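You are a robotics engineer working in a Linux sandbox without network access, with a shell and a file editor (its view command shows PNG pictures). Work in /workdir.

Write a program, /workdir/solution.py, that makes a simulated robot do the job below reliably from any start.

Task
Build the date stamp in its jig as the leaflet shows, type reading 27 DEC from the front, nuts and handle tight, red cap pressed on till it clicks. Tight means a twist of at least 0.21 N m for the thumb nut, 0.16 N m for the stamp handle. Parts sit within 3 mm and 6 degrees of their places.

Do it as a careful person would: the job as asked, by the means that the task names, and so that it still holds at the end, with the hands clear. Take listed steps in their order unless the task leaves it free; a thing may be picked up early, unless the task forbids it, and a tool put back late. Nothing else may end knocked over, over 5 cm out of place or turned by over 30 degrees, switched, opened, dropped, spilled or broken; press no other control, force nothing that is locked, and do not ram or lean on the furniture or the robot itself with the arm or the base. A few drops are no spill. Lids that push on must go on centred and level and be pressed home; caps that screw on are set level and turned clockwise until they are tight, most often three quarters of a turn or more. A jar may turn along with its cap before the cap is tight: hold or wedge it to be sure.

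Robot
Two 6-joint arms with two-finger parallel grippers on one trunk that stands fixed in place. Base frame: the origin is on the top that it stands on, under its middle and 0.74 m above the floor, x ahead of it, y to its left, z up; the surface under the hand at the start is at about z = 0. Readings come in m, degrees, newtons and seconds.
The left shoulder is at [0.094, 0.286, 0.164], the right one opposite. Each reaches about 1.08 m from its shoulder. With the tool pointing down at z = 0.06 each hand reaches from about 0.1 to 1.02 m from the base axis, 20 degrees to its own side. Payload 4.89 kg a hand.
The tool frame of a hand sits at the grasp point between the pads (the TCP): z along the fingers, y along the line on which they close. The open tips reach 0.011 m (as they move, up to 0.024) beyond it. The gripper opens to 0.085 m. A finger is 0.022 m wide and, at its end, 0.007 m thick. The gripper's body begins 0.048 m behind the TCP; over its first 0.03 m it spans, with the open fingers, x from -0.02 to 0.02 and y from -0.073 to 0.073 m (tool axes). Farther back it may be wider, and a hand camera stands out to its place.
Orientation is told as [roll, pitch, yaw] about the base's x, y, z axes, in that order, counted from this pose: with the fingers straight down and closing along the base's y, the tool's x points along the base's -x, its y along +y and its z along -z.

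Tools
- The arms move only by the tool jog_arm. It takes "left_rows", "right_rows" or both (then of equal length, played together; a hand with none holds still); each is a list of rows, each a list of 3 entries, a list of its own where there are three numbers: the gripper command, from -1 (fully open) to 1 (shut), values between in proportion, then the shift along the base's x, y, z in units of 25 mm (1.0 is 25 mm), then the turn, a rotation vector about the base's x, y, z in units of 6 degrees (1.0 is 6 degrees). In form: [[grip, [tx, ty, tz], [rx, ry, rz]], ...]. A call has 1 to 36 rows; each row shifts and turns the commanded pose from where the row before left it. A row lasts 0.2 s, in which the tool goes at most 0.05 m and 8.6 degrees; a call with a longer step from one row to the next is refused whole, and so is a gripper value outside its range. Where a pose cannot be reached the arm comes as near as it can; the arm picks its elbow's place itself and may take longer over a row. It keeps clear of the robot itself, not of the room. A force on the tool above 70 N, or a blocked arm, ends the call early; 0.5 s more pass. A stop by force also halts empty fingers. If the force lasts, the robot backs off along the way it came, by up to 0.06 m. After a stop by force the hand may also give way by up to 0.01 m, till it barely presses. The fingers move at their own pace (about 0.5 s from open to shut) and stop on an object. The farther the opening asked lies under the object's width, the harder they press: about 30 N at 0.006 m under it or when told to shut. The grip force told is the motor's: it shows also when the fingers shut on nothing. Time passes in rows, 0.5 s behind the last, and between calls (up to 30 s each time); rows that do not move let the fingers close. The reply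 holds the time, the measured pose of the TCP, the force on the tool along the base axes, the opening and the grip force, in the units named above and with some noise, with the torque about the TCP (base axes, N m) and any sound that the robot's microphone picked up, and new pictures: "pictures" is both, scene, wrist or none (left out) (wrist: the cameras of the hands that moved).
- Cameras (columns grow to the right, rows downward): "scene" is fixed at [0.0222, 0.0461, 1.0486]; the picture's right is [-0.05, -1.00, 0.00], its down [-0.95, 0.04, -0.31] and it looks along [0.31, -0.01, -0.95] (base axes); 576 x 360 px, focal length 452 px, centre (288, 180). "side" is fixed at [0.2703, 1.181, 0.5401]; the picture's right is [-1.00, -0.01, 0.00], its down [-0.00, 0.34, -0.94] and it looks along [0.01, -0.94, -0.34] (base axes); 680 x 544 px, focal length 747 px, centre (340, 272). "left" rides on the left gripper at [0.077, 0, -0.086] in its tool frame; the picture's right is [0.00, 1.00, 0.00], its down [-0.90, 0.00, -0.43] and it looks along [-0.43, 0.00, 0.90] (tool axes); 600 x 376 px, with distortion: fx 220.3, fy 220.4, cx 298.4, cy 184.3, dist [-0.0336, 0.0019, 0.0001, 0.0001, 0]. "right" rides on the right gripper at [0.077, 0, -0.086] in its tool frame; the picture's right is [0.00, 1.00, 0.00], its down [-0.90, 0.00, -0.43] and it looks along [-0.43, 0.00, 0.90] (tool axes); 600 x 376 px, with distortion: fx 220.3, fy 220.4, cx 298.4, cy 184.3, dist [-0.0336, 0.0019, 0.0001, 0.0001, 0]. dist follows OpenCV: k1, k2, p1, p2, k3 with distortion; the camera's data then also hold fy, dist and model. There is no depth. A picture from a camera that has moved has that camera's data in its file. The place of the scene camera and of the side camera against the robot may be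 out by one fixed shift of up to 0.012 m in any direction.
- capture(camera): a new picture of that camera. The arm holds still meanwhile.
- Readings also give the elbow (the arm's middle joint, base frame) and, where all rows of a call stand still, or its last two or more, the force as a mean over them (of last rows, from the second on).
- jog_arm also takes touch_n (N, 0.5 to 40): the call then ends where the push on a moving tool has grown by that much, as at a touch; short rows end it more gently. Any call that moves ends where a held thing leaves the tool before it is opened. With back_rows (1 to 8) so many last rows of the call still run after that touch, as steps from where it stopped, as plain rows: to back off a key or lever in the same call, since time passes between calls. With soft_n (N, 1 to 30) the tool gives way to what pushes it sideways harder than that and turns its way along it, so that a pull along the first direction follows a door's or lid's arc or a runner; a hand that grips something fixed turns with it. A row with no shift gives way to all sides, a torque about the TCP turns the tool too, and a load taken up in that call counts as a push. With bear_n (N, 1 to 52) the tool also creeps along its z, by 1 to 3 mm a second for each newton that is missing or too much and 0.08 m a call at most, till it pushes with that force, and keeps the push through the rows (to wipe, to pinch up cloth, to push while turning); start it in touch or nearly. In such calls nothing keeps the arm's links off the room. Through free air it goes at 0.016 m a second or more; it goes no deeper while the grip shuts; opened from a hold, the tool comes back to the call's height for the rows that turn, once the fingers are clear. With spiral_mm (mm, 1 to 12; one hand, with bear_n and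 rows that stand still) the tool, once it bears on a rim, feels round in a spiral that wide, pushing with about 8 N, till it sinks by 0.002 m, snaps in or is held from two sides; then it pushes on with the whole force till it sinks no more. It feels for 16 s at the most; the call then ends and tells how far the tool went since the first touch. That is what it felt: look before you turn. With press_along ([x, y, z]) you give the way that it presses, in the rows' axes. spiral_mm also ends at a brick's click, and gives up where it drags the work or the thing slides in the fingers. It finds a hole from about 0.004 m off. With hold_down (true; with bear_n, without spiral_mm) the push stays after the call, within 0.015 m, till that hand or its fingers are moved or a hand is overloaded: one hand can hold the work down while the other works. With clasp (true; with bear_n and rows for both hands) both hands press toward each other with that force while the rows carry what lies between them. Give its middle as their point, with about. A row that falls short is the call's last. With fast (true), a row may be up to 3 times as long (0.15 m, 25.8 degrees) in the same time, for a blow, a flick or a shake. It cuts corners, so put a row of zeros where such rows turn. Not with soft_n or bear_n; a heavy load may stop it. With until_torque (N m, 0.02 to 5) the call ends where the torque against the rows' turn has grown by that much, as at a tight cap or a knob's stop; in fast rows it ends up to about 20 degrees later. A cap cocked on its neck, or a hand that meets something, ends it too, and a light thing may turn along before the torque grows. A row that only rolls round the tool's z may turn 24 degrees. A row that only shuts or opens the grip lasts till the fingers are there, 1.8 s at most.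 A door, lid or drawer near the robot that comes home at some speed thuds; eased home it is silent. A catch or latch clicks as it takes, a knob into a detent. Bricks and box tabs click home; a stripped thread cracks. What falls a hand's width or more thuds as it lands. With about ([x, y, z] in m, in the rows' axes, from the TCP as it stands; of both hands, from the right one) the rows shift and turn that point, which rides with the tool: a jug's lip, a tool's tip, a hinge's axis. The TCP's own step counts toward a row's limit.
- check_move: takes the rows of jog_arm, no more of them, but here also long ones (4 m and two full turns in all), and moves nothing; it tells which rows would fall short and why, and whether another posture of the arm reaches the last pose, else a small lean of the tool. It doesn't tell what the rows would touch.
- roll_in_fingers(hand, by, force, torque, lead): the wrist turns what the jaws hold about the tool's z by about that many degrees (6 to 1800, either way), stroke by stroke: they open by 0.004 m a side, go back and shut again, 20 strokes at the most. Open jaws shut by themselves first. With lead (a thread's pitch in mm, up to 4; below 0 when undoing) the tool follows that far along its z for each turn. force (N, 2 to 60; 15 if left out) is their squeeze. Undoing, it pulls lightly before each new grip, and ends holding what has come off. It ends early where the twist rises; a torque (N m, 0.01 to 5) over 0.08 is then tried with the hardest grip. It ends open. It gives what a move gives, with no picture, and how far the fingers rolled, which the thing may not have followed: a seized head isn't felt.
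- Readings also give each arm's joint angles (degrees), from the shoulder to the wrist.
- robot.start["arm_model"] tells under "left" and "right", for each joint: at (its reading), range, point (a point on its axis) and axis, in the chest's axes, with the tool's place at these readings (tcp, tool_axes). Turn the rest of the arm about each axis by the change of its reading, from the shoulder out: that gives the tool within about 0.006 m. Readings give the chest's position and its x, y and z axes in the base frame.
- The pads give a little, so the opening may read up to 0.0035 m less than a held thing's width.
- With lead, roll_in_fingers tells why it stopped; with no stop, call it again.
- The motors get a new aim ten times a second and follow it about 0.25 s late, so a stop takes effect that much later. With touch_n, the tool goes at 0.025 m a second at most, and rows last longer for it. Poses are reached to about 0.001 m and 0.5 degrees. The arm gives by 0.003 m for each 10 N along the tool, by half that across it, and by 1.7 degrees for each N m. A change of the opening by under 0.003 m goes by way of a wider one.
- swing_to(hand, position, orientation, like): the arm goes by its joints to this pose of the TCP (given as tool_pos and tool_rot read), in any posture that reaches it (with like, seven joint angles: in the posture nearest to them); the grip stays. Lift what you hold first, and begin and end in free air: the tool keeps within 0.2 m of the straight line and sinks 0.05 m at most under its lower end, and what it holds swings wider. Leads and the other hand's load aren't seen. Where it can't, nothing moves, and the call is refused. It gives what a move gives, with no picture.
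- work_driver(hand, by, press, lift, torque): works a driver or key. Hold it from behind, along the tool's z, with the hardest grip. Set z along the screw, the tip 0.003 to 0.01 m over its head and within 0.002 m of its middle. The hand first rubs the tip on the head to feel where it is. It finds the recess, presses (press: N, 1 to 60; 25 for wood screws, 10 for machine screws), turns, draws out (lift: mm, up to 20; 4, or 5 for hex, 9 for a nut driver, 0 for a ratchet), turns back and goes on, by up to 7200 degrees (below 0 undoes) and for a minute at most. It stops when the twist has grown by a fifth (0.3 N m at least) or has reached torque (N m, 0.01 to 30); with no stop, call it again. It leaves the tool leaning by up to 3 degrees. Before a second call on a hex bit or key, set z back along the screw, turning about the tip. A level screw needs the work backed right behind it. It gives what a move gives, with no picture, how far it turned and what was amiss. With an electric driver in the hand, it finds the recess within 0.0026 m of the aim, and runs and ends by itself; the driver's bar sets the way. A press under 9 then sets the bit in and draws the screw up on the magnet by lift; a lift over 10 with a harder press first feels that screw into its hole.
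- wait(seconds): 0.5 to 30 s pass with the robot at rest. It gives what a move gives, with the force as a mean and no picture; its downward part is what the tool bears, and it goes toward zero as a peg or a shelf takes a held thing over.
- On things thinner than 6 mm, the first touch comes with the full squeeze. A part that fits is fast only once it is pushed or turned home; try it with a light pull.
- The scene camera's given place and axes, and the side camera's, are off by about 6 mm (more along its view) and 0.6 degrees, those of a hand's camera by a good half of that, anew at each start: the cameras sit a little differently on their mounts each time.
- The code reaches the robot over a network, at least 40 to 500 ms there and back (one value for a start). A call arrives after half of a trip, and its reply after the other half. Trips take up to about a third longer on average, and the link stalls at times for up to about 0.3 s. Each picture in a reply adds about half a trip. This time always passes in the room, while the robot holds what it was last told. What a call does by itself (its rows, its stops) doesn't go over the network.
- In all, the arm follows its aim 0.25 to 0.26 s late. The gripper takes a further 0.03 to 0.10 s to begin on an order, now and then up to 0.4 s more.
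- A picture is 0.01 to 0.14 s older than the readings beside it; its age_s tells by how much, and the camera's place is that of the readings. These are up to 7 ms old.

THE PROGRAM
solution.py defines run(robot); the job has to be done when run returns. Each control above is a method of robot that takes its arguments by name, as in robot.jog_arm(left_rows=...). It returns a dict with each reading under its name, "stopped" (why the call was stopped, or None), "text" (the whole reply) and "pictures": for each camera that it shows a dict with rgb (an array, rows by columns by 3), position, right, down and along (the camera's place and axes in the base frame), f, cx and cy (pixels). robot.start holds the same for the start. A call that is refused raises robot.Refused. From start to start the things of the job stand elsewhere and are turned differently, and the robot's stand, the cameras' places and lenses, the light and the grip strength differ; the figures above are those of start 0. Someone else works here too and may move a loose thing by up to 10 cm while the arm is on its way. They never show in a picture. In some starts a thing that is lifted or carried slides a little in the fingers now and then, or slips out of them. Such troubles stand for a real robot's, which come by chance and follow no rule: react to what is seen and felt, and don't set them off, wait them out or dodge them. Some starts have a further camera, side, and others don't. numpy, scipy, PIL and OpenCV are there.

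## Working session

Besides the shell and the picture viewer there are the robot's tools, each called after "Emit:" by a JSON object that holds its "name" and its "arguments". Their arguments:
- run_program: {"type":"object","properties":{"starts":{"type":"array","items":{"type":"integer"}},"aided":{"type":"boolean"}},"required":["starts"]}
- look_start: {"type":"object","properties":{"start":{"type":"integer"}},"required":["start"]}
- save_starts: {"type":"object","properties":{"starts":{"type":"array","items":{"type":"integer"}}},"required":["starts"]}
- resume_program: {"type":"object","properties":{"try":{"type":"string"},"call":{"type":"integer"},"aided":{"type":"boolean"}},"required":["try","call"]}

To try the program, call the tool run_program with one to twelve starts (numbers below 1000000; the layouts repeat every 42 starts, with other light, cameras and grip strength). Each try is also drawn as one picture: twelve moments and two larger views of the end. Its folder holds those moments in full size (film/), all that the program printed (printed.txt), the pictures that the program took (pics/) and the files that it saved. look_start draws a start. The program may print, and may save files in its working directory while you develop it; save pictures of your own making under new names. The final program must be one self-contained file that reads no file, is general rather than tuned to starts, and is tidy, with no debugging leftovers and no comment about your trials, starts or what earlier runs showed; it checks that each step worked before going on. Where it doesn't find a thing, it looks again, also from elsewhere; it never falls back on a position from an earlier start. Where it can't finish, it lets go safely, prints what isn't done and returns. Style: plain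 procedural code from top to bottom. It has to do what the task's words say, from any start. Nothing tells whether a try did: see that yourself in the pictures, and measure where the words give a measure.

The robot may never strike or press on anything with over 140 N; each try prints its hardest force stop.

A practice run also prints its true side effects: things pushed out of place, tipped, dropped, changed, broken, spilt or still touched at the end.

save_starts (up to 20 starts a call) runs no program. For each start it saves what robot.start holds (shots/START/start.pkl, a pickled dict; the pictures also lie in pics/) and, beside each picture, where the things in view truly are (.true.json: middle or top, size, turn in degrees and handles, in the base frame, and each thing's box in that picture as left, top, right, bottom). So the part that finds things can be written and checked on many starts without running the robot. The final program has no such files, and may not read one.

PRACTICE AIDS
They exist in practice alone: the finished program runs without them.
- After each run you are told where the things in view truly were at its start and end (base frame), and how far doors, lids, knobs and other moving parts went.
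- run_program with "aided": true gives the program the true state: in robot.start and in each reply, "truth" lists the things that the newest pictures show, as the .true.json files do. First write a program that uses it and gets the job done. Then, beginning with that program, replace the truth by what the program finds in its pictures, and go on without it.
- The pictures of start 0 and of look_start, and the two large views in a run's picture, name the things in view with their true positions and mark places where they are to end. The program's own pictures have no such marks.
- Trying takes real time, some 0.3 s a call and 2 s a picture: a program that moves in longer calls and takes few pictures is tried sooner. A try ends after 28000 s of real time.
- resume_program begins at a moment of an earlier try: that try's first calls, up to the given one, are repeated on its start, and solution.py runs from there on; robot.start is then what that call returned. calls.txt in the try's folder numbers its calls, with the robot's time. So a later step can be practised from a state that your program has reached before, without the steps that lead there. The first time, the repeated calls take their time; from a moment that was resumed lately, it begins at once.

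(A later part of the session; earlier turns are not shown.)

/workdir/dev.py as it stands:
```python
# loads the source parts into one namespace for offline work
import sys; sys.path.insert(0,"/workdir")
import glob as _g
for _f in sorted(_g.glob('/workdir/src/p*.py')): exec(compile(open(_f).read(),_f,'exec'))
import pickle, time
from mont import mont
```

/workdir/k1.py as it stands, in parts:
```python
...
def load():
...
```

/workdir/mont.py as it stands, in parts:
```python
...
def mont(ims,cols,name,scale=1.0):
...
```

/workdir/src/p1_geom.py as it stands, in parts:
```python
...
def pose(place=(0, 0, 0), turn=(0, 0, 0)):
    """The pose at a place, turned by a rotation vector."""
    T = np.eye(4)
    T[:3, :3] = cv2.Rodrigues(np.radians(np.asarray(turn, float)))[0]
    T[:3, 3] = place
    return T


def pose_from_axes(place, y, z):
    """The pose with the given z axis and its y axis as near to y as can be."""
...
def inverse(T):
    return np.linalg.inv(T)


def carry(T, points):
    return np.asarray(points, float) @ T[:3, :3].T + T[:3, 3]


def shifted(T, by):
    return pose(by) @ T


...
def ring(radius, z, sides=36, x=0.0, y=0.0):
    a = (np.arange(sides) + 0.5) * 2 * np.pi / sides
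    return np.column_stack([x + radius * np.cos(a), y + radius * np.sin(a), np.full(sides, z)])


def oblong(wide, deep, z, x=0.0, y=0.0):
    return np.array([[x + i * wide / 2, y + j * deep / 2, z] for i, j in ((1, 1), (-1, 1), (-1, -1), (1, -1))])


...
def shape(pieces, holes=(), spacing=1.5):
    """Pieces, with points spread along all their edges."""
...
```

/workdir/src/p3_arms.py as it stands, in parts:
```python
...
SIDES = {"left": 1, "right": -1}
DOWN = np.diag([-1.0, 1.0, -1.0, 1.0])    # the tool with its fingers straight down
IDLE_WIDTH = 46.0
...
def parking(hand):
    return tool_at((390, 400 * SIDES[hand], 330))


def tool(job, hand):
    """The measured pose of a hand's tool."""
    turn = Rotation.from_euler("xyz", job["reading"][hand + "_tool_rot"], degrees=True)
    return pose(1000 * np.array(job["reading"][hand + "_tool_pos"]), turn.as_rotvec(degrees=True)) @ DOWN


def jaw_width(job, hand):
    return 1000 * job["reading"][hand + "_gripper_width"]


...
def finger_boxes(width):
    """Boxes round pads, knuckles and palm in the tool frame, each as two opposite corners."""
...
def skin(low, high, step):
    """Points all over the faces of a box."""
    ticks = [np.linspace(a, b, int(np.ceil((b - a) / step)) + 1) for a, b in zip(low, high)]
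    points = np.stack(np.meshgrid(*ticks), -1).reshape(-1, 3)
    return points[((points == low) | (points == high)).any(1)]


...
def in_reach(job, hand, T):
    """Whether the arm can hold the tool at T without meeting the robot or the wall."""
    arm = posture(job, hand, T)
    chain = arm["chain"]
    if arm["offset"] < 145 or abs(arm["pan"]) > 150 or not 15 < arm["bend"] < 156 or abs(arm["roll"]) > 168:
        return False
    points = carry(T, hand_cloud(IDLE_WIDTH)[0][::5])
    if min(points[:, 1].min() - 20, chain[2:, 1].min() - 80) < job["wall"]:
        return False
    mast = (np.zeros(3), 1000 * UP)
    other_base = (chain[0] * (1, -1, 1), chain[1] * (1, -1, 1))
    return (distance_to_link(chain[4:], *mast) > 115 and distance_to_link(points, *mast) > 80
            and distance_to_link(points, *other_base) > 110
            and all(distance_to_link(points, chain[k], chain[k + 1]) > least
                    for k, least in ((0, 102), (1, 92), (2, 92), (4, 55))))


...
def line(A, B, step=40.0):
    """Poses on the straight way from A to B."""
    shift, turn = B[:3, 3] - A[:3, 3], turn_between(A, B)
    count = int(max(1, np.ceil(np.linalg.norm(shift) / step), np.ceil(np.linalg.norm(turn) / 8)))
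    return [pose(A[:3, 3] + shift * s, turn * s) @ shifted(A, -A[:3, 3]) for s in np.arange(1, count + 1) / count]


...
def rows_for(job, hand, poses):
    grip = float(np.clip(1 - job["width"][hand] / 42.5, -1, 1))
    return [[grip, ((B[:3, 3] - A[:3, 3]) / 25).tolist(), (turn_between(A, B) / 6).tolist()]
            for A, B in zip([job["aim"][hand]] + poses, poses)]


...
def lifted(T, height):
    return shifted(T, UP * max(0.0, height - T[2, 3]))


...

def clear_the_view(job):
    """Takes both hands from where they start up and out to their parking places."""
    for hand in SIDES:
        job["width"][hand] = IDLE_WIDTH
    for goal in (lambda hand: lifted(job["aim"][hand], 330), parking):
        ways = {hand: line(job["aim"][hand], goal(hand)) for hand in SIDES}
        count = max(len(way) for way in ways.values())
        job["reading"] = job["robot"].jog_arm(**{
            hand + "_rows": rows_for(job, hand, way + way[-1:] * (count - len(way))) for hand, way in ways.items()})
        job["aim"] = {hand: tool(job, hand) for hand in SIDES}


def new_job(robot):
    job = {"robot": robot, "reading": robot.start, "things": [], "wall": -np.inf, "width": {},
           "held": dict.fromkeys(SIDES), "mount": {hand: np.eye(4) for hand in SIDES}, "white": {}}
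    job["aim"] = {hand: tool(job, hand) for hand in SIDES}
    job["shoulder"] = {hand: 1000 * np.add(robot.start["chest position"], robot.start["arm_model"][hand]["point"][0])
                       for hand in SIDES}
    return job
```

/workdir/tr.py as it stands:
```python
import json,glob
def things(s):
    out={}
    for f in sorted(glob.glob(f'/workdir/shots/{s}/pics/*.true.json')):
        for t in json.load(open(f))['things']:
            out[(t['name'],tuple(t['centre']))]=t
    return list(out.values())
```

Emit:
{"name": "run_program", "arguments": {"starts": [0,2,5,20,28,32,33,37], "aided": true}}

```text
start 0: the program ran to its end; ended at 27 s after 40 calls; force stops 0; side effects: none; picture: runs/014_start0/film.png
truly, at the start (base frame, m): type block letter c middle [0.296, 0.345, 0.026], turned -93.0 degrees; type block seven middle [0.431, 0.27, 0.02], turned 138.0 degrees; type block letter e middle [0.29, 0.231, 0.026], turned -93.0 degrees; type block two middle [0.234, 0.059, 0.02], turned 138.0 degrees; type block letter d middle [0.352, 0.266, 0.026], turned -93.0 degrees; stamp top plate middle [0.4, -0.268, 0.02], turned 112.0 degrees; thumb nut middle [0.283, -0.116, 0.012], turned -118.0 degrees; thumb nut middle [0.28, -0.209, 0.016], turned -92.0 degrees; stamp handle middle [0.286, -0.32, 0.045], turned -42.0 degrees; red handle cap middle [0.292, -0.413, 0.008], turned -31.0 degrees; date stamp leaflet middle [0.565, -0.192, 0.133], turned -89.0 degrees; type block letter n middle [0.354, 0.304, 0.026], turned -93.0 degrees; green staff t-shirt middle [0.557, 0.193, 0.044]; type block five middle [0.35, 0.228, 0.026], turned -93.0 degrees; type case middle [0.323, 0.287, 0.013], turned -93.0 degrees; type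 block one middle [0.292, 0.269, 0.026], turned -93.0 degrees
truly, at the end (base frame, m): type block letter c middle [0.296, 0.345, 0.026], turned -93.0 degrees; type block seven middle [0.431, 0.27, 0.02], turned 138.0 degrees; type block letter e middle [0.29, 0.231, 0.026], turned -93.0 degrees; type block two middle [0.234, 0.059, 0.02], turned 138.0 degrees; type block letter d middle [0.352, 0.266, 0.026], turned -93.0 degrees; stamp top plate middle [0.4, -0.268, 0.02], turned 112.0 degrees; thumb nut middle [0.283, -0.116, 0.012], turned -118.0 degrees; thumb nut middle [0.28, -0.209, 0.016], turned -92.0 degrees; stamp handle middle [0.286, -0.32, 0.045], turned -42.0 degrees; red handle cap middle [0.292, -0.413, 0.008], turned -31.0 degrees; date stamp leaflet middle [0.565, -0.192, 0.133], turned -89.0 degrees; type block letter n middle [0.354, 0.304, 0.026], turned -93.0 degrees; stamp parts board middle [0.309, -0.239, 0.011], turned -92.0 degrees; type block one middle [0.292, 0.269, 0.026], turned -93.0 degrees; type case middle [0.323, 0.287, 0.013], turned -93.0 degrees; type block five middle [0.35, 0.228, 0.026], turned -93.0 degrees

start 2: the program ran to its end; ended at 36 s after 40 calls; force stops 0; side effects: none; picture: runs/014_start2/film.png
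truly, at the start (base frame, m): type block letter c middle [0.184, 0.242, 0.026], turned -85.0 degrees; type block seven middle [0.126, 0.11, 0.02], turned 119.0 degrees; type block letter e middle [0.194, 0.128, 0.026], turned -85.0 degrees; type block two middle [0.206, 0.312, 0.02], turned -36.0 degrees; type block letter d middle [0.251, 0.172, 0.026], turned -85.0 degrees; stamp top plate middle [0.334, -0.192, 0.011], turned 107.0 degrees; thumb nut middle [0.16, -0.234, 0.016], turned -85.0 degrees; thumb nut middle [0.165, -0.292, 0.016], turned -85.0 degrees; stamp handle middle [0.171, -0.352, 0.045], turned -85.0 degrees; date stamp leaflet middle [0.501, -0.327, 0.133], turned -91.0 degrees; green staff t-shirt middle [0.457, 0.093, 0.044]; type block letter n middle [0.247, 0.209, 0.026], turned -85.0 degrees; type block five middle [0.254, 0.134, 0.026], turned -85.0 degrees; type case middle [0.219, 0.188, 0.013], turned -85.0 degrees
truly, at the end (base frame, m): type block letter c middle [0.184, 0.242, 0.026], turned -85.0 degrees; type block seven middle [0.126, 0.11, 0.02], turned 119.0 degrees; type block letter e middle [0.194, 0.128, 0.026], turned -85.0 degrees; type block two middle [0.206, 0.312, 0.02], turned -36.0 degrees; type block letter d middle [0.251, 0.172, 0.026], turned -85.0 degrees; stamp top plate middle [0.334, -0.192, 0.011], turned 107.0 degrees; thumb nut middle [0.16, -0.234, 0.016], turned -85.0 degrees; thumb nut middle [0.165, -0.292, 0.016], turned -85.0 degrees; stamp handle middle [0.171, -0.352, 0.045], turned -85.0 degrees; red handle cap middle [0.15, -0.488, 0.008], turned 61.0 degrees; date stamp leaflet middle [0.501, -0.327, 0.133], turned -91.0 degrees; type block letter n middle [0.247, 0.209, 0.026],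 turned -85.0 degrees; stamp parts board middle [0.198, -0.319, 0.011], turned -85.0 degrees; stamp frame middle [0.21, -0.055, 0.048], turned -90.0 degrees; type case middle [0.219, 0.188, 0.013], turned -85.0 degrees; green staff t-shirt middle [0.457, 0.093, 0.044]

start 5: the program ran to its end; ended at 39 s after 40 calls; force stops 0; side effects: none; picture: runs/014_start5/film.png
truly, at the start (base frame, m): type block letter c middle [0.227, 0.288, 0.026], turned -89.0 degrees; type block seven middle [0.39, 0.261, 0.02], turned 102.0 degrees; type block letter e middle [0.23, 0.174, 0.026], turned -89.0 degrees; type block two middle [0.096, 0.011, 0.02], turned -169.0 degrees; type block letter d middle [0.289, 0.214, 0.026], turned -89.0 degrees; stamp top plate middle [0.384, -0.267, 0.011], turned -64.0 degrees; thumb nut middle [0.238, -0.19, 0.016], turned 125.0 degrees; thumb nut middle [0.23, -0.255, 0.016], turned -90.0 degrees; stamp handle middle [0.23, -0.315, 0.045], turned -90.0 degrees; red handle cap middle [0.219, -0.397, 0.016], turned 38.0 degrees; date stamp leaflet middle [0.554, -0.239, 0.133], turned -91.0 degrees; green staff t-shirt middle [0.507, 0.143, 0.044]; type block letter n middle [0.288, 0.252, 0.026], turned -89.0 degrees; stamp frame middle [0.26, -0.005, 0.048], turned -90.0 degrees; type block five middle [0.29, 0.176, 0.026], turned -89.0 degrees; blue stamp jig middle [0.26, -0.005, 0.014], turned -90.0 degrees
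truly, at the end (base frame, m): type block letter c middle [0.227, 0.288, 0.026], turned -89.0 degrees; type block seven middle [0.39, 0.261, 0.02], turned 102.0 degrees; type block letter e middle [0.23, 0.174, 0.026], turned -89.0 degrees; type block two middle [0.096, 0.011, 0.02], turned -169.0 degrees; type block letter d middle [0.289, 0.214, 0.026], turned -89.0 degrees; stamp top plate middle [0.384, -0.267, 0.011], turned -64.0 degrees; thumb nut middle [0.238, -0.19, 0.016], turned 125.0 degrees; thumb nut middle [0.23, -0.255, 0.016], turned -90.0 degrees; stamp handle middle [0.23, -0.315, 0.045], turned -90.0 degrees; red handle cap middle [0.219, -0.397, 0.016], turned 38.0 degrees; date stamp leaflet middle [0.554, -0.239, 0.133], turned -91.0 degrees; type block letter n middle [0.288, 0.252, 0.026], turned -89.0 degrees; stamp parts board middle [0.26, -0.285, 0.011], turned -90.0 degrees; type case middle [0.258, 0.232, 0.013], turned -89.0 degrees; type block five middle [0.29, 0.176, 0.026], turned -89.0 degrees; type block one middle [0.229, 0.212, 0.026], turned -89.0 degrees

start 20: the program ran to its end; ended at 38 s after 40 calls; force stops 1, the hardest at 70 N; side effects: light switch rocker1 was changed; picture: runs/014_start20/film.png
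truly, at the start (base frame, m): type block letter c middle [0.23, 0.297, 0.026], turned -90.0 degrees; type block seven middle [0.366, 0.29, 0.02], turned 179.0 degrees; type block letter e middle [0.23, 0.183, 0.026], turned -90.0 degrees; type block two middle [0.35, 0.105, 0.02], turned -131.0 degrees; type block letter d middle [0.29, 0.221, 0.026], turned -90.0 degrees; stamp top plate middle [0.363, -0.302, 0.015], turned -125.0 degrees; thumb nut middle [0.236, -0.161, 0.009], turned 180.0 degrees; thumb nut middle [0.23, -0.255, 0.016], turned -90.0 degrees; stamp handle middle [0.23, -0.315, 0.045], turned -90.0 degrees; red handle cap middle [0.268, -0.434, 0.008], turned -175.0 degrees; light switch rocker middle [0.686, 0.45, 0.453], turned to 7.0 degrees (shut -7.0, open 7.0); date stamp leaflet middle [0.553, -0.301, 0.133], turned -91.0 degrees; green staff t-shirt middle [0.507, 0.143, 0.044]; stamp parts board middle [0.26, -0.285, 0.011], turned -90.0 degrees; stamp frame middle [0.26, -0.005, 0.048], turned -90.0 degrees; blue stamp jig middle [0.26, -0.005, 0.014], turned -90.0 degrees
truly, at the end (base frame, m): type block letter c middle [0.23, 0.297, 0.026], turned -90.0 degrees; type block seven middle [0.366, 0.29, 0.02], turned 179.0 degrees; type block letter e middle [0.23, 0.183, 0.026], turned -90.0 degrees; type block two middle [0.35, 0.105, 0.02], turned -131.0 degrees; type block letter d middle [0.29, 0.221, 0.026], turned -90.0 degrees; stamp top plate middle [0.363, -0.302, 0.015], turned -125.0 degrees; thumb nut middle [0.236, -0.161, 0.009], turned 180.0 degrees; thumb nut middle [0.23, -0.255, 0.016], turned -90.0 degrees; stamp handle middle [0.23, -0.315, 0.045], turned -90.0 degrees; red handle cap middle [0.268, -0.434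, 0.008], turned -175.0 degrees; date stamp leaflet middle [0.553, -0.301, 0.133], turned -91.0 degrees; light switch rocker middle [0.686, 0.45, 0.453], turned to -6.9 degrees (shut -7.0, open 7.0); type block letter n middle [0.29, 0.259, 0.026], turned -90.0 degrees; stamp parts board middle [0.26, -0.285, 0.011], turned -90.0 degrees; type case middle [0.26, 0.24, 0.013], turned -90.0 degrees; type block five middle [0.29, 0.183, 0.026], turned -90.0 degrees
truly, parts that move: light switch rocker turns from -7 (shut) to 7 (open) degrees: 7 at the start, -6.9 to 7 on the way, -6.9 at the end

start 28: the program ran to its end; ended at 34 s after 40 calls; force stops 0; side effects: none; picture: runs/014_start28/film.png
truly, at the start (base frame, m): type block letter c middle [0.18, 0.247, 0.026], turned -90.0 degrees; type block seven middle [0.272, 0.303, 0.02], turned 53.0 degrees; type block letter e middle [0.18, 0.133, 0.026], turned -90.0 degrees; type block two middle [0.333, 0.187, 0.02], turned -69.0 degrees; type block letter d middle [0.24, 0.171, 0.026], turned -90.0 degrees; stamp top plate middle [0.287, -0.018, 0.011], turned 88.0 degrees; thumb nut middle [0.161, -0.239, 0.016], turned -154.0 degrees; thumb nut middle [0.168, -0.298, 0.016], turned 58.0 degrees; stamp handle middle [0.18, -0.365, 0.045], turned -90.0 degrees; red handle cap middle [0.171, -0.46, 0.012], turned -65.0 degrees; date stamp leaflet middle [0.471, -0.296, 0.133], turned -86.0 degrees; green staff t-shirt middle [0.457, 0.093, 0.044]; type block five middle [0.24, 0.133, 0.026], turned -90.0 degrees; type block letter n middle [0.24, 0.209, 0.026], turned -90.0 degrees; stamp parts board middle [0.21, -0.335, 0.011], turned -90.0 degrees; type case middle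 [0.21, 0.19, 0.013], turned -90.0 degrees
truly, at the end (base frame, m): type block letter c middle [0.18, 0.247, 0.026], turned -90.0 degrees; type block seven middle [0.272, 0.303, 0.02], turned 53.0 degrees; type block letter e middle [0.18, 0.133, 0.026], turned -90.0 degrees; type block two middle [0.333, 0.187, 0.02], turned -69.0 degrees; type block letter d middle [0.24, 0.171, 0.026], turned -90.0 degrees; stamp top plate middle [0.287, -0.018, 0.011], turned 88.0 degrees; thumb nut middle [0.161, -0.239, 0.016], turned -154.0 degrees; thumb nut middle [0.168, -0.298, 0.016], turned 58.0 degrees; stamp handle middle [0.18, -0.365, 0.045], turned -90.0 degrees; red handle cap middle [0.171, -0.46, 0.012], turned -65.0 degrees; date stamp leaflet middle [0.471, -0.296, 0.133], turned -86.0 degrees; light switch rocker middle [0.635, 0.4, 0.453], turned to 7.0 degrees (shut -7.0, open 7.0); type block letter n middle [0.24, 0.209, 0.026], turned -90.0 degrees; stamp parts board middle [0.21, -0.335, 0.011], turned -90.0 degrees; stamp frame middle [0.21, -0.055, 0.048], turned -90.0 degrees; type case middle [0.21, 0.19, 0.013], turned -90.0 degrees
truly, parts that move: light switch rocker turns from -7 (shut) to 7 (open) degrees: 7 at the start, 7 to 7 on the way, 7 at the end

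start 32: the program ran to its end; ended at 28 s after 40 calls; force stops 0; side effects: none; picture: runs/014_start32/film.png
truly, at the start (base frame, m): type block letter c middle [0.303, 0.366, 0.026], turned -83.0 degrees; type block seven middle [0.229, 0.159, 0.02], turned 88.0 degrees; type block letter e middle [0.317, 0.253, 0.026], turned -83.0 degrees; type block two middle [0.221, 0.284, 0.02], turned 43.0 degrees; type block letter d middle [0.372, 0.299, 0.026], turned -83.0 degrees; stamp top plate middle [0.342, -0.235, 0.029], turned -90.0 degrees; thumb nut middle [0.299, -0.15, 0.016], turned -92.0 degrees; thumb nut middle [0.28, -0.205, 0.016], turned -90.0 degrees; stamp handle middle [0.28, -0.265, 0.045], turned -90.0 degrees; red handle cap middle [0.303, -0.423, 0.008], turned 86.0 degrees; date stamp leaflet middle [0.558, -0.249, 0.133], turned -89.0 degrees; type block letter n middle [0.367, 0.336, 0.026], turned -83.0 degrees; green staff t-shirt middle [0.557, 0.193, 0.044]; type case middle [0.34, 0.314, 0.013], turned -83.0 degrees; type block five middle [0.377, 0.261, 0.026], turned -83.0 degrees; stamp frame middle [0.31, 0.045, 0.048], turned -90.0 degrees
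truly, at the end (base frame, m): type block letter c middle [0.303, 0.366, 0.026], turned -83.0 degrees; type block seven middle [0.229, 0.159, 0.02], turned 88.0 degrees; type block letter e middle [0.317, 0.253, 0.026], turned -83.0 degrees; type block two middle [0.221, 0.284, 0.02], turned 43.0 degrees; type block letter d middle [0.372, 0.299, 0.026], turned -83.0 degrees; stamp top plate middle [0.342, -0.235, 0.029], turned -90.0 degrees; thumb nut middle [0.299, -0.15, 0.016], turned -92.0 degrees; thumb nut middle [0.28, -0.205, 0.016], turned -90.0 degrees; stamp handle middle [0.28, -0.265, 0.045], turned -90.0 degrees; red handle cap middle [0.303, -0.423, 0.008], turned 86.0 degrees; date stamp leaflet middle [0.558, -0.249, 0.133], turned -89.0 degrees; type block letter n middle [0.367, 0.336, 0.026], turned -83.0 degrees; type block one middle [0.313, 0.291, 0.026], turned -83.0 degrees; type block five middle [0.377, 0.261, 0.026], turned -83.0 degrees; type case middle [0.34, 0.314, 0.013], turned -83.0 degrees; stamp parts board middle [0.31, -0.235, 0.011], turned -90.0 degrees

start 33: the program ran to its end; ended at 33 s after 40 calls; force stops 0; side effects: none; picture: runs/014_start33/film.png
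truly, at the start (base frame, m): type block letter c middle [0.285, 0.328, 0.026], turned -80.0 degrees; type block seven middle [0.241, 0.258, 0.02], turned 86.0 degrees; type block letter e middle [0.305, 0.216, 0.026], turned -80.0 degrees; type block two middle [0.102, 0.29, 0.02], turned 115.0 degrees; type block letter d middle [0.357, 0.264, 0.026], turned -80.0 degrees; stamp top plate middle [0.189, -0.117, 0.011], turned -122.0 degrees; thumb nut middle [0.28, -0.147, 0.016], turned -90.0 degrees; thumb nut middle [0.28, -0.205, 0.016], turned -90.0 degrees; stamp handle middle [0.295, -0.265, 0.045], turned 41.0 degrees; red handle cap middle [0.155, -0.349, 0.008], turned -117.0 degrees; date stamp leaflet middle [0.558, -0.183, 0.133], turned -91.0 degrees; green staff t-shirt middle [0.557, 0.193, 0.044]; type block letter n middle [0.351, 0.301, 0.026], turned -80.0 degrees; type block five middle [0.364, 0.226, 0.026], turned -80.0 degrees; type case middle [0.325, 0.277, 0.013], turned -80.0 degrees; type block one middle [0.298, 0.253, 0.026], turned -80.0 degrees
truly, at the end (base frame, m): type block letter c middle [0.285, 0.328, 0.026], turned -80.0 degrees; type block seven middle [0.241, 0.258, 0.02], turned 86.0 degrees; type block letter e middle [0.305, 0.216, 0.026], turned -80.0 degrees; type block two middle [0.102, 0.29, 0.02], turned 115.0 degrees; type block letter d middle [0.357, 0.264, 0.026], turned -80.0 degrees; stamp top plate middle [0.189, -0.117, 0.011], turned -122.0 degrees; thumb nut middle [0.28, -0.147, 0.016], turned -90.0 degrees; thumb nut middle [0.28, -0.205, 0.016], turned -90.0 degrees; stamp handle middle [0.295, -0.265, 0.045], turned 41.0 degrees; red handle cap middle [0.155, -0.349, 0.008], turned -117.0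 degrees; date stamp leaflet middle [0.558, -0.183, 0.133], turned -91.0 degrees; type block letter n middle [0.351, 0.301, 0.026], turned -80.0 degrees; stamp parts board middle [0.31, -0.235, 0.011], turned -90.0 degrees; type block one middle [0.298, 0.253, 0.026], turned -80.0 degrees; type case middle [0.325, 0.277, 0.013], turned -80.0 degrees; type block five middle [0.364, 0.226, 0.026], turned -80.0 degrees

start 37: the program ran to its end; ended at 29 s after 40 calls; force stops 0; side effects: none; picture: runs/014_start37/film.png
truly, at the start (base frame, m): type block letter c middle [0.226, 0.364, 0.026], turned -100.0 degrees; type block seven middle [0.108, 0.248, 0.02], turned -55.0 degrees; type block letter e middle [0.206, 0.252, 0.026], turned -100.0 degrees; type block two middle [0.333, 0.057, 0.02], turned -75.0 degrees; type block letter d middle [0.272, 0.279, 0.026], turned -100.0 degrees; stamp top plate middle [0.123, -0.27, 0.011], turned -85.0 degrees; thumb nut middle [0.185, -0.132, 0.016], turned -162.0 degrees; thumb nut middle [0.18, -0.205, 0.016], turned -90.0 degrees; stamp handle middle [0.18, -0.265, 0.045], turned -90.0 degrees; red handle cap middle [0.18, -0.323, 0.016], turned -90.0 degrees; light switch rocker middle [0.636, 0.5, 0.453], turned to 7.0 degrees (shut -7.0, open 7.0); date stamp leaflet middle [0.472, -0.282, 0.133], turned -84.0 degrees; green staff t-shirt middle [0.457, 0.193, 0.044]; door lever middle [0.676, 0.861, 0.281], turned to -0.0 degrees (shut 0.0, open 40.0); stamp frame middle [0.21, 0.045, 0.048], turned -90.0 degrees; blue stamp jig middle [0.21, 0.045, 0.014], turned -90.0 degrees
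truly, at the end (base frame, m): type block letter c middle [0.226, 0.364, 0.026], turned -100.0 degrees; type block seven middle [0.108, 0.248, 0.02], turned -55.0 degrees; type block letter e middle [0.206, 0.252, 0.026], turned -100.0 degrees; type block two middle [0.333, 0.057, 0.02], turned -75.0 degrees; type block letter d middle [0.272, 0.279, 0.026], turned -100.0 degrees; stamp top plate middle [0.123, -0.27, 0.011], turned -85.0 degrees; thumb nut middle [0.185, -0.132, 0.016], turned -162.0 degrees; thumb nut middle [0.18, -0.205, 0.016], turned -90.0 degrees; stamp handle middle [0.18, -0.265, 0.045], turned -90.0 degrees; red handle cap middle [0.18, -0.323, 0.016], turned -90.0 degrees; date stamp leaflet middle [0.472, -0.282, 0.133], turned -84.0 degrees; light switch rocker middle [0.636, 0.5, 0.453], turned to 7.0 degrees (shut -7.0, open 7.0); type block letter n middle [0.278, 0.317, 0.026], turned -100.0 degrees; green staff t-shirt middle [0.457, 0.193, 0.044]; type block five middle [0.265, 0.242, 0.026], turned -100.0 degrees; type case middle [0.245, 0.303, 0.013], turned -100.0 degrees
truly, parts that move: light switch rocker turns from -7 (shut) to 7 (open) degrees: 7 at the start, 7 to 7 on the way, 7 at the end; door lever turns from 0 (shut) to 40 (open) degrees: -0 at the start, -0 to -0 on the way, -0 at the end
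```

```bash
cd /workdir; cut -c1-250 runs/014_start20/calls.txt | head -8; cat runs/014_start20/printed.txt; python3 -c "
import pickle,numpy as np
from tr import things
for s in range(42):
    st=pickle.load(open(f'shots/{s}/start.pkl','rb')); T=things(s); sh=[t for t in T if 'shirt' in t['name']]
    jx=round(sh[0]['centre'][0]*1000-247) if sh else None
    print(s,jx,np.round(np.array(st['left_tool_pos'])*1000),np.round(np.array(st['right_tool_pos'])*1000),'wallgap',None if jx is None else round(jx+430-1000*max(st['left_tool_pos'][0],st['right_tool_pos'][0])))
"
```

```text
1 1.4 s jog_arm
2 3.7 s jog_arm
3 4.0 s check_move
4 5.2 s jog_arm
5 5.5 s capture
6 6.1 s check_move
7 7.9 s jog_arm
8 8.3 s capture
0 310 [502. 394. 270.] [558. -60. 311.] wallgap 182
1 310 [518. 472. 267.] [559. -40. 309.] wallgap 181
2 210 [559. 204. 286.] [ 511. -232.  329.] wallgap 81
3 310 [590. 367. 277.] [ 548. -123.  291.] wallgap 150
4 210 [322. 764. 355.] [388.  24. 333.] wallgap 252
5 260 [575. 331. 327.] [ 550. -108.  330.] wallgap 115
6 260 [560. 367. 284.] [ 535. -170.  367.] wallgap 130
7 310 [541. 363. 361.] [474. -22. 285.] wallgap 199
8 360 [532. 391. 263.] [555. -82. 344.] wallgap 235
9 360 [557. 432. 330.] [553. -95. 324.] wallgap 233
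10 310 [481. 288. 365.] [ 546. -129.  260.] wallgap 194
11 310 [498. 258. 279.] [ 635. -203.  284.] wallgap 105
12 260 [488. 342. 349.] [ 547. -122.  309.] wallgap 143
13 310 [518. 215. 310.] [ 572. -191.  364.] wallgap 168
14 310 [627. 488. 278.] [557. -71. 272.] wallgap 113
15 310 [444. 395. 284.] [ 551. -106.  262.] wallgap 189
16 310 [545. 135. 273.] [ 479. -292.  312.] wallgap 195
17 310 [547. 255. 340.] [ 539. -157.  275.] wallgap 193
18 None [472. 304. 335.] [ 526. -195.  264.] wallgap None
19 360 [488. 387. 273.] [ 592. -127.  277.] wallgap 198
20 260 [640. 424. 275.] [ 530. -184.  272.] wallgap 50
21 360 [499. 256. 347.] [ 529. -187.  289.] wallgap 261
22 260 [552. 101. 264.] [ 297. -597.  332.] wallgap 138
23 260 [546. 130. 262.] [ 514. -223.  283.] wallgap 144
24 310 [526. 195. 292.] [ 521. -208.  288.] wallgap 214
25 310 [583. 289. 284.] [ 530. -184.  298.] wallgap 157
26 360 [434. 355. 357.] [558. -59. 283.] wallgap 232
27 260 [623. 247. 298.] [ 528. -190.  346.] wallgap 67
28 210 [538. 159. 265.] [ 469. -308.  300.] wallgap 102
29 310 [522. 206. 340.] [ 638. -287.  322.] wallgap 102
30 310 [507. 240. 303.] [ 677. -330.  270.] wallgap 63
31 310 [644. 302. 325.] [ 546. -128.  262.] wallgap 96
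32 310 [546. 509. 268.] [559. -44. 308.] wallgap 181
33 310 [595. 364. 263.] [555. -81. 315.] wallgap 145
34 260 [559.  52. 316.] [ 298. -598.  366.] wallgap 131
35 360 [522. 206. 337.] [ 513. -227.  298.] wallgap 268
36 310 [574. 552. 341.] [ 548. -120.  335.] wallgap 166
37 210 [490. 556. 267.] [474. -30. 287.] wallgap 150
38 210 [500. 360. 264.] [ 540. -153.  305.] wallgap 100
39 260 [513. 354. 312.] [ 620. -177.  287.] wallgap 70
40 260 [606. 315. 357.] [ 540. -151.  352.] wallgap 84
41 260 [610. 214. 305.] [ 526. -194.  335.] wallgap 80
```

View /workdir/runs/014_start20/film.png

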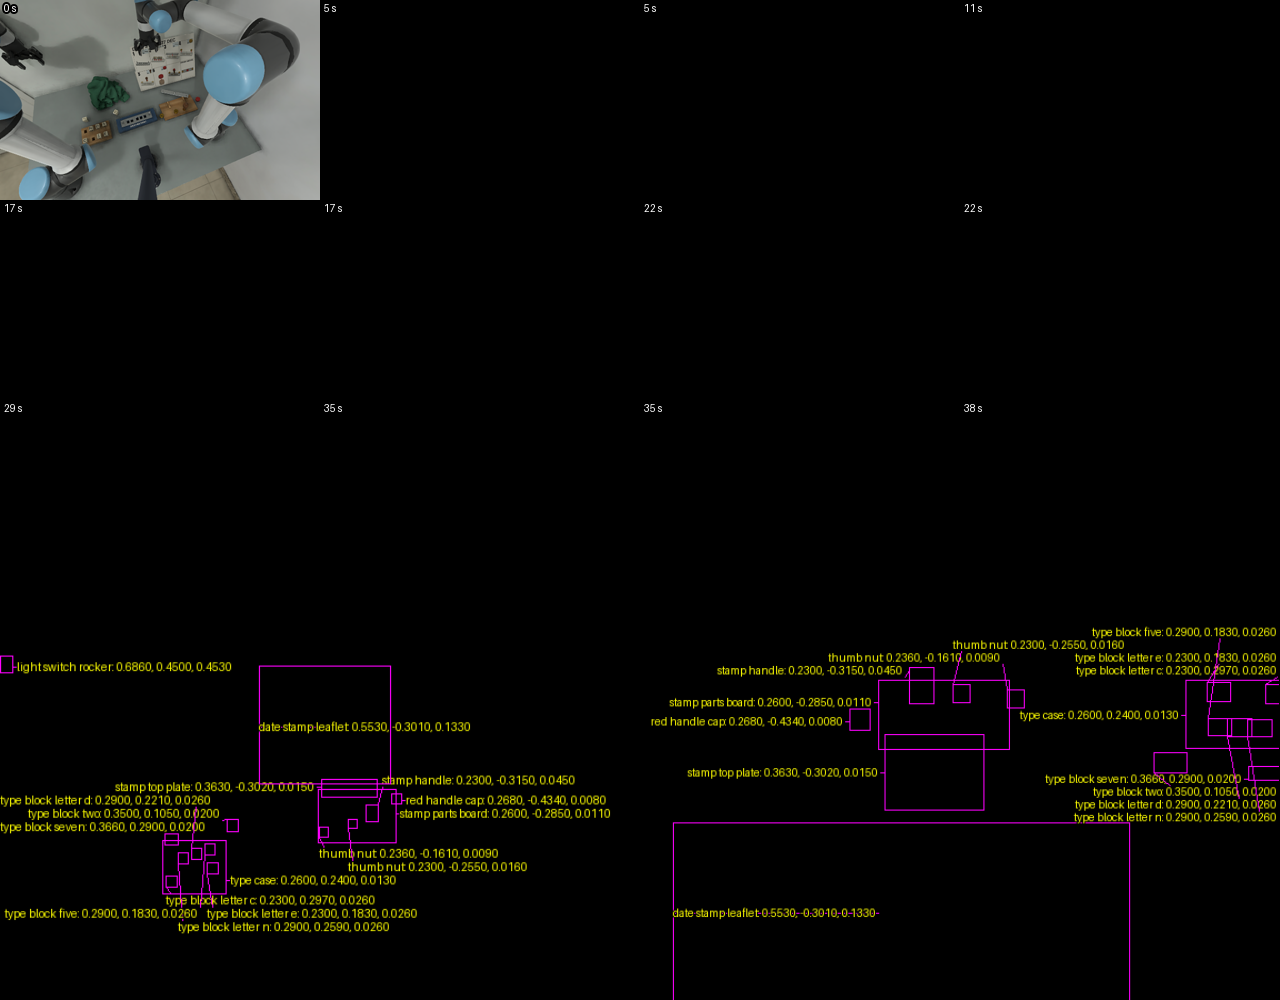

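```bash
cd /workdir; python3 - <<'EOF'
s=open('src/p3_arms.py').read()
a=s.index('def clear_the_view'); b=s.index('def new_job')
s=s[:a]+'''def clear_the_view(job):
    """Draws both hands back and up from where they start, and on to their parking places."""
    drawn_back = {hand: shifted(lifted(T, 305), (-35, 0, 5)) for hand, T in job["aim"].items()}
    for goals, width in ((drawn_back, 85.0), ({hand: parking(hand) for hand in SIDES}, IDLE_WIDTH)):
        job["width"] = dict.fromkeys(SIDES, width)
        ways = {hand: line(job["aim"][hand], goals[hand]) for hand in SIDES}
        count = max(len(way) for way in ways.values())
        job["reading"] = job["robot"].jog_arm(**{
            hand + "_rows": rows_for(job, hand, way + way[-1:] * (count - len(way))) for hand, way in ways.items()})
        job["aim"] = {hand: tool(job, hand) for hand in SIDES}


'''+s[b:]
s=s.replace('''    if min(points[:, 1].min() - 20, chain[2:, 1].min() - 80) < job["wall"]:
        return False
''','''    if min(points[:, 1].min() - 20, chain[2:, 1].min() - 80) < job["table"]["right"]:
        return False
    if max(points[:, 0].max() + 40, chain[:, 0].max() + 95) > job["table"]["back"] or chain[:, 2].max() > 630:
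        return False
''')
s=s.replace('''"things": [], "wall": -np.inf, "width": {},
           "held": dict.fromkeys(SIDES), "mount": {hand: np.eye(4) for hand in SIDES}, "white": {}}''','''"things": [], "held": dict.fromkeys(SIDES),
           "table": {"left": np.inf, "right": -np.inf, "back": np.inf},
           "mount": {hand: np.eye(4) for hand in SIDES}, "grey": {}}''')
open('src/p3_arms.py','w').write(s)
EOF
cat > src/p4_views.py <<'EOF'


# ---------------------------------------------------------------------------
# Pictures from the hands' cameras.
# ---------------------------------------------------------------------------

def view_of(job, hand, picture):
    """A picture with its camera's data, and the mask of what the fingers leave free."""
    view = {"hand": hand, "rgb": picture["rgb"], "mount": job["mount"],
            "told": pose_from_axes(1000 * np.array(picture["position"]), picture["down"], picture["along"]),
            "focal": np.array([picture["f"], picture["fy"]]), "centre": np.array([picture["cx"], picture["cy"]]),
            "warp": picture["dist"][:2], "tool": tool(job, hand), "width": jaw_width(job, hand)}
    covered = np.zeros(view["rgb"].shape[:2], np.uint8)
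    for low, high in finger_boxes(view["width"]):
        points = carry(view["tool"], skin(low, high, 12))
        ahead = carry(inverse(camera(view)), points)
        spots = project(view, points[np.linalg.norm(ahead[:, :2], axis=1) < 2.4 * ahead[:, 2]])
        cv2.fillConvexPoly(covered, cv2.convexHull(np.round(spots).astype(np.int32)), 1)
    covered[[0, -1]] = covered[:, [0, -1]] = 1
    view["free"] = cv2.dilate(covered, np.ones((7, 7), np.uint8)) == 0
    return view


def take_view(job, hand):
    return view_of(job, hand, job["robot"].capture(camera=hand)["pictures"][hand])


def camera(view):
    return view["told"] @ view["mount"][view["hand"]]


def project(view, points):
    """Where points fall in a picture; those far off to the side or behind fall outside it."""
    C = camera(view)
    local = (np.asarray(points) - C[:3, 3]) @ C[:3, :3]
    rays = local[..., :2] / np.maximum(local[..., 2:], 1e-3)
    square = np.minimum((rays ** 2).sum(-1, keepdims=True), 4.0)
    return np.clip(rays * (1 + view["warp"][0] * square + view["warp"][1] * square ** 2), -9, 9) * view["focal"] \
        + view["centre"]


def sample(image, spots):
    """The picture's values at any array of spots; zero outside."""
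    flat = np.asarray(spots, np.float32).reshape(-1, 2)
    padded = np.zeros((-(-len(flat) // 512) * 512 or 512, 2), np.float32)
    padded[:len(flat)] = flat
    values = cv2.remap(image, padded.reshape(-1, 512, 2), None, cv2.INTER_LINEAR)
    return values.reshape(len(padded), -1)[:len(flat)].reshape(np.shape(spots)[:-1] + image.shape[2:])


def in_view(view, spots):
    return sample(view["free"].view(np.uint8), spots) > 0
EOF
cat > data.py <<'EOF'
exec(open('/workdir/dev.py').read())
import types, glob
from tr import things as _things
def tool_from_pic(pic):
    C=pose_from_axes(1000*np.array(pic['position']),pic['down'],pic['along'])
    M=pose_from_axes((77,0,-86),(-0.9026,0,-0.4305),(-0.4305,0,0.9026)); return C@inverse(M)
def fake_job(s):
    st=pickle.load(open(f'/workdir/shots/{s%42}/start.pkl','rb')); st={k:v for k,v in st.items() if k!='pictures'}
    return new_job(types.SimpleNamespace(start=st))
def mkview(job,hand,pic,width):
    pic=dict(pic)
    if pic['rgb'].ndim<3: pic['rgb']=cv2.imdecode(pic['rgb'],1)
    T=tool_from_pic(pic); job['reading']=dict(job['reading'])
    job['reading'].update({hand+'_tool_pos':T[:3,3]/1000,hand+'_tool_rot':Rotation.from_matrix((T@DOWN)[:3,:3]).as_euler('xyz',degrees=True),hand+'_gripper_width':width/1000})
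    return view_of(job,hand,pic)
def survey_data(s):
    job=fake_job(s); f=sorted(glob.glob(f'/workdir/runs/*_start{s}/survey.pkl'))
    if f:
        out,truth=pickle.load(open(f[-1],'rb')); V=[mkview(job,o['hand'],o['pic'],o['width']) for o in out]
    else:
        S=pickle.load(open(f'/workdir/runs/012_start{s}/shots.pkl','rb')); truth=_things(s)
        V=[mkview(job,o['cam'],o['pic'],85) for o in S if o['tag']=='survey']
    return job,V,truth
ALL=[0,2,5,20,28,32,33,37,8,27,29,34,35,38]
EOF
cat > c1.py <<'EOF'
exec(open('/workdir/data.py').read())
ims=[]
for s in ALL:
    job,V,truth=survey_data(s)
    for k in (3,9) if len(V)>8 else (3,7):
        v=V[k]; im=v['rgb'].copy(); e=cv2.morphologyEx(v['free'].astype(np.uint8),cv2.MORPH_GRADIENT,np.ones((2,2)))>0; im[e]=(255,0,255); ims.append(im)
mont(ims[:16],4,'a.png',0.8)
EOF
python3 c1.py
```

```text
(no output)
```

View /workdir/v/a.png

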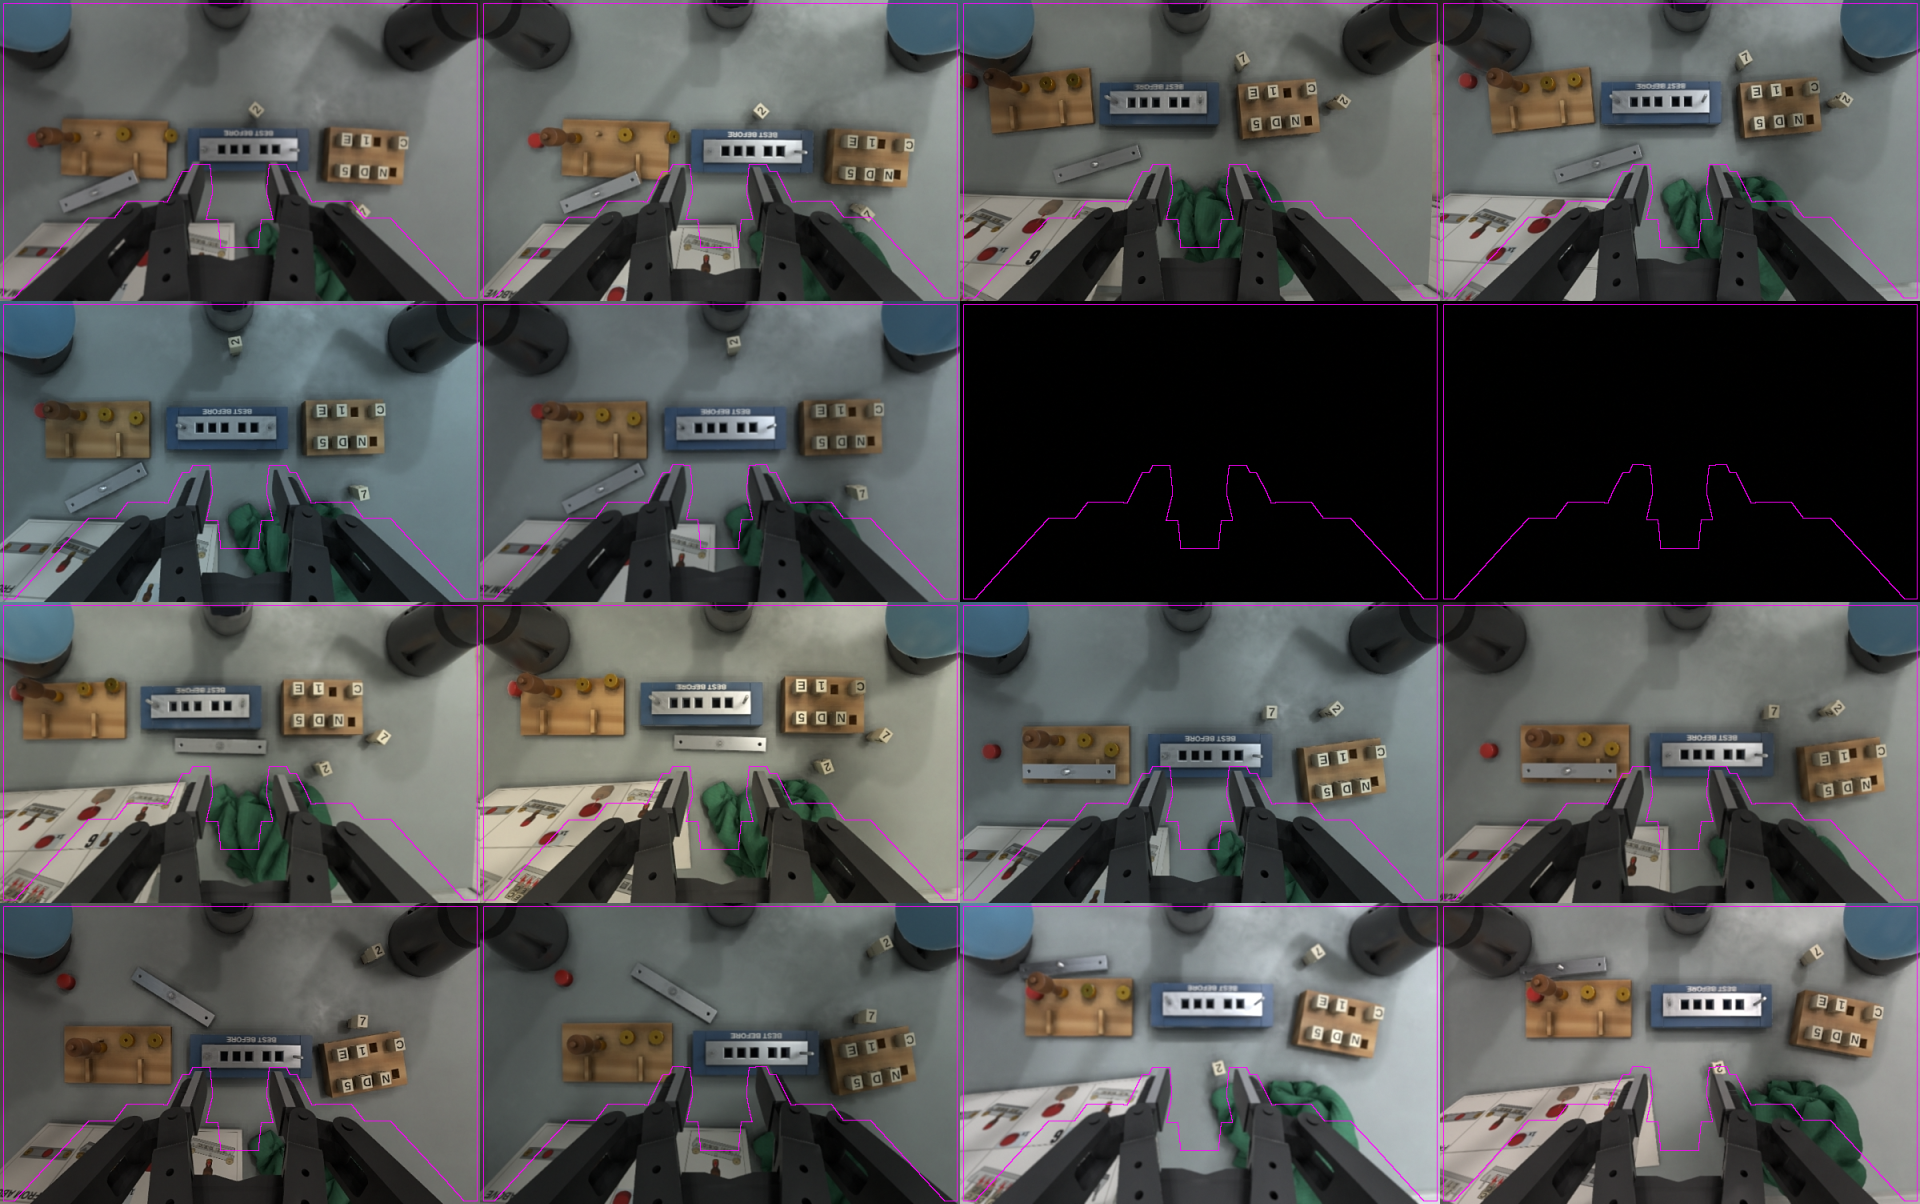

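```bash
cd /workdir; sed -i 's/^ALL=.*/ALL=[0,2,5,28,32,33,37,8,27,29,34,35,38]/' data.py; cat > c2.py <<'EOF'
exec(open('/workdir/data.py').read())
import matplotlib; matplotlib.use('Agg'); import matplotlib.pyplot as plt
D={}
def add(k,v,P,g):
    uv=project(v,P); ok=in_view(v,uv)
    if ok.sum(): D.setdefault(k,[]).append(np.log((sample(cv2.GaussianBlur(v['rgb'].astype(np.float32),(0,0),0.8),uv[ok])+2)/g))
for s in ALL:
    job,V,truth=survey_data(s)
    X,Y=np.meshgrid(np.arange(90,520,8.),np.arange(-560,480,8.)); G=np.stack([X.ravel(),Y.ravel(),X.ravel()*0],1)
    sh=[t for t in truth if 'shirt' in t['name']][0]; J=np.array(sh['centre'])*1000-(247,148,44)
    line_=[]
    for v in V:
        uv=project(v,G); c=sample(v['rgb'],uv[in_view(v,uv)]).astype(float)+2; lc=np.log(c/c[:,1:2]); m=np.median(lc,0); near=np.abs(lc-m).max(1)<0.06; g=np.median(c[near],0); line_.append('%d/%.2f/%.2f'%(g[1],*np.log(g/g[1])[[0,2]]))
        add('table',v,G[::37][(G[::37,0]<J[0]-110)&(np.abs(G[::37,1])<250)],g)
        add('jig',v,J+np.array([(x,y,28) for x in(30,34) for y in range(-100,100,20)]),g)
        add('frame',v,J+np.array([(x,y,34) for x in(16,-16) for y in range(-60,60,20)]),g)
        for t in truth:
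            c=np.array(t['centre'])*1000; T=pose(c,UP*t.get('yaw',0)); n=t['name']
            if t.get('tilt',0)>8: continue
            if 'block' in n: add('block',v,carry(T,oblong(16.5,20.5,20)),g)
            if 'nut' in n: add('nut',v,carry(T,ring(9,7.5,6)),g)
            if 'cap' in n and s not in(28,37,5,35): add('cap',v,carry(T,ring(8,7.5,6)),g)
            if n=='stamp handle': add('handle',v,carry(T,np.vstack([ring(10,20,6)])),g)
            if 'plate' in n: add('plate',v,carry(T,[(x,y,-2.5) for x in(-60,-30,30,60) for y in(-5,5)]),g)
            if 'board' in n: add('board',v,carry(T,[(x,y,-3) for x in(-90,-20,0,20,90) for y in(5,)]),g)
            if 'case' in n: add('case',v,carry(T,[(x,0,13) for x in(-70,-20,0,20,70)]),g)
            if 'shirt' in n: add('shirt',v,c+ring(25,20,6),g)
            if 'leaflet' in n: add('leaflet',v,carry(T,[(x,-92,-122) for x in range(-180,181,60)]),g)
    print(s,' '.join(line_[::2]))
f,ax=plt.subplots(1,3,figsize=(20,8))
for k,L in D.items():
    A=np.vstack(L); A=A[np.random.rand(len(A))<600/len(A)]; col=dict(table='k',jig='b',frame='c',block='y',nut='gold',cap='r',handle='brown',plate='m',board='orange',case='peru',shirt='g',leaflet='pink')[k]
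    ax[0].plot(A[:,0]-A[:,1],A[:,1]-A[:,2],'.',ms=3,label=k,c=col); ax[1].plot(A[:,0]-A[:,1],A[:,1]-A[:,2],'.',ms=3,c=col); ax[2].plot(A[:,0]-A[:,2],A[:,1],'.',ms=3,c=col)
ax[0].legend(markerscale=4); ax[1].axis([-.1,.25,-.2,.35]); ax[2].axis([-.3,.5,-1,1]); [a.grid() for a in ax]; plt.tight_layout(); plt.savefig('v/a.png',dpi=85)
EOF
python3 c2.py
```

```text
Traceback (most recent call last):
  File "/workdir/c2.py", line 2, in <module>
    import matplotlib; matplotlib.use('Agg'); import matplotlib.pyplot as plt
    ^^^^^^^^^^^^^^^^^
ModuleNotFoundError: No module named 'matplotlib'
```

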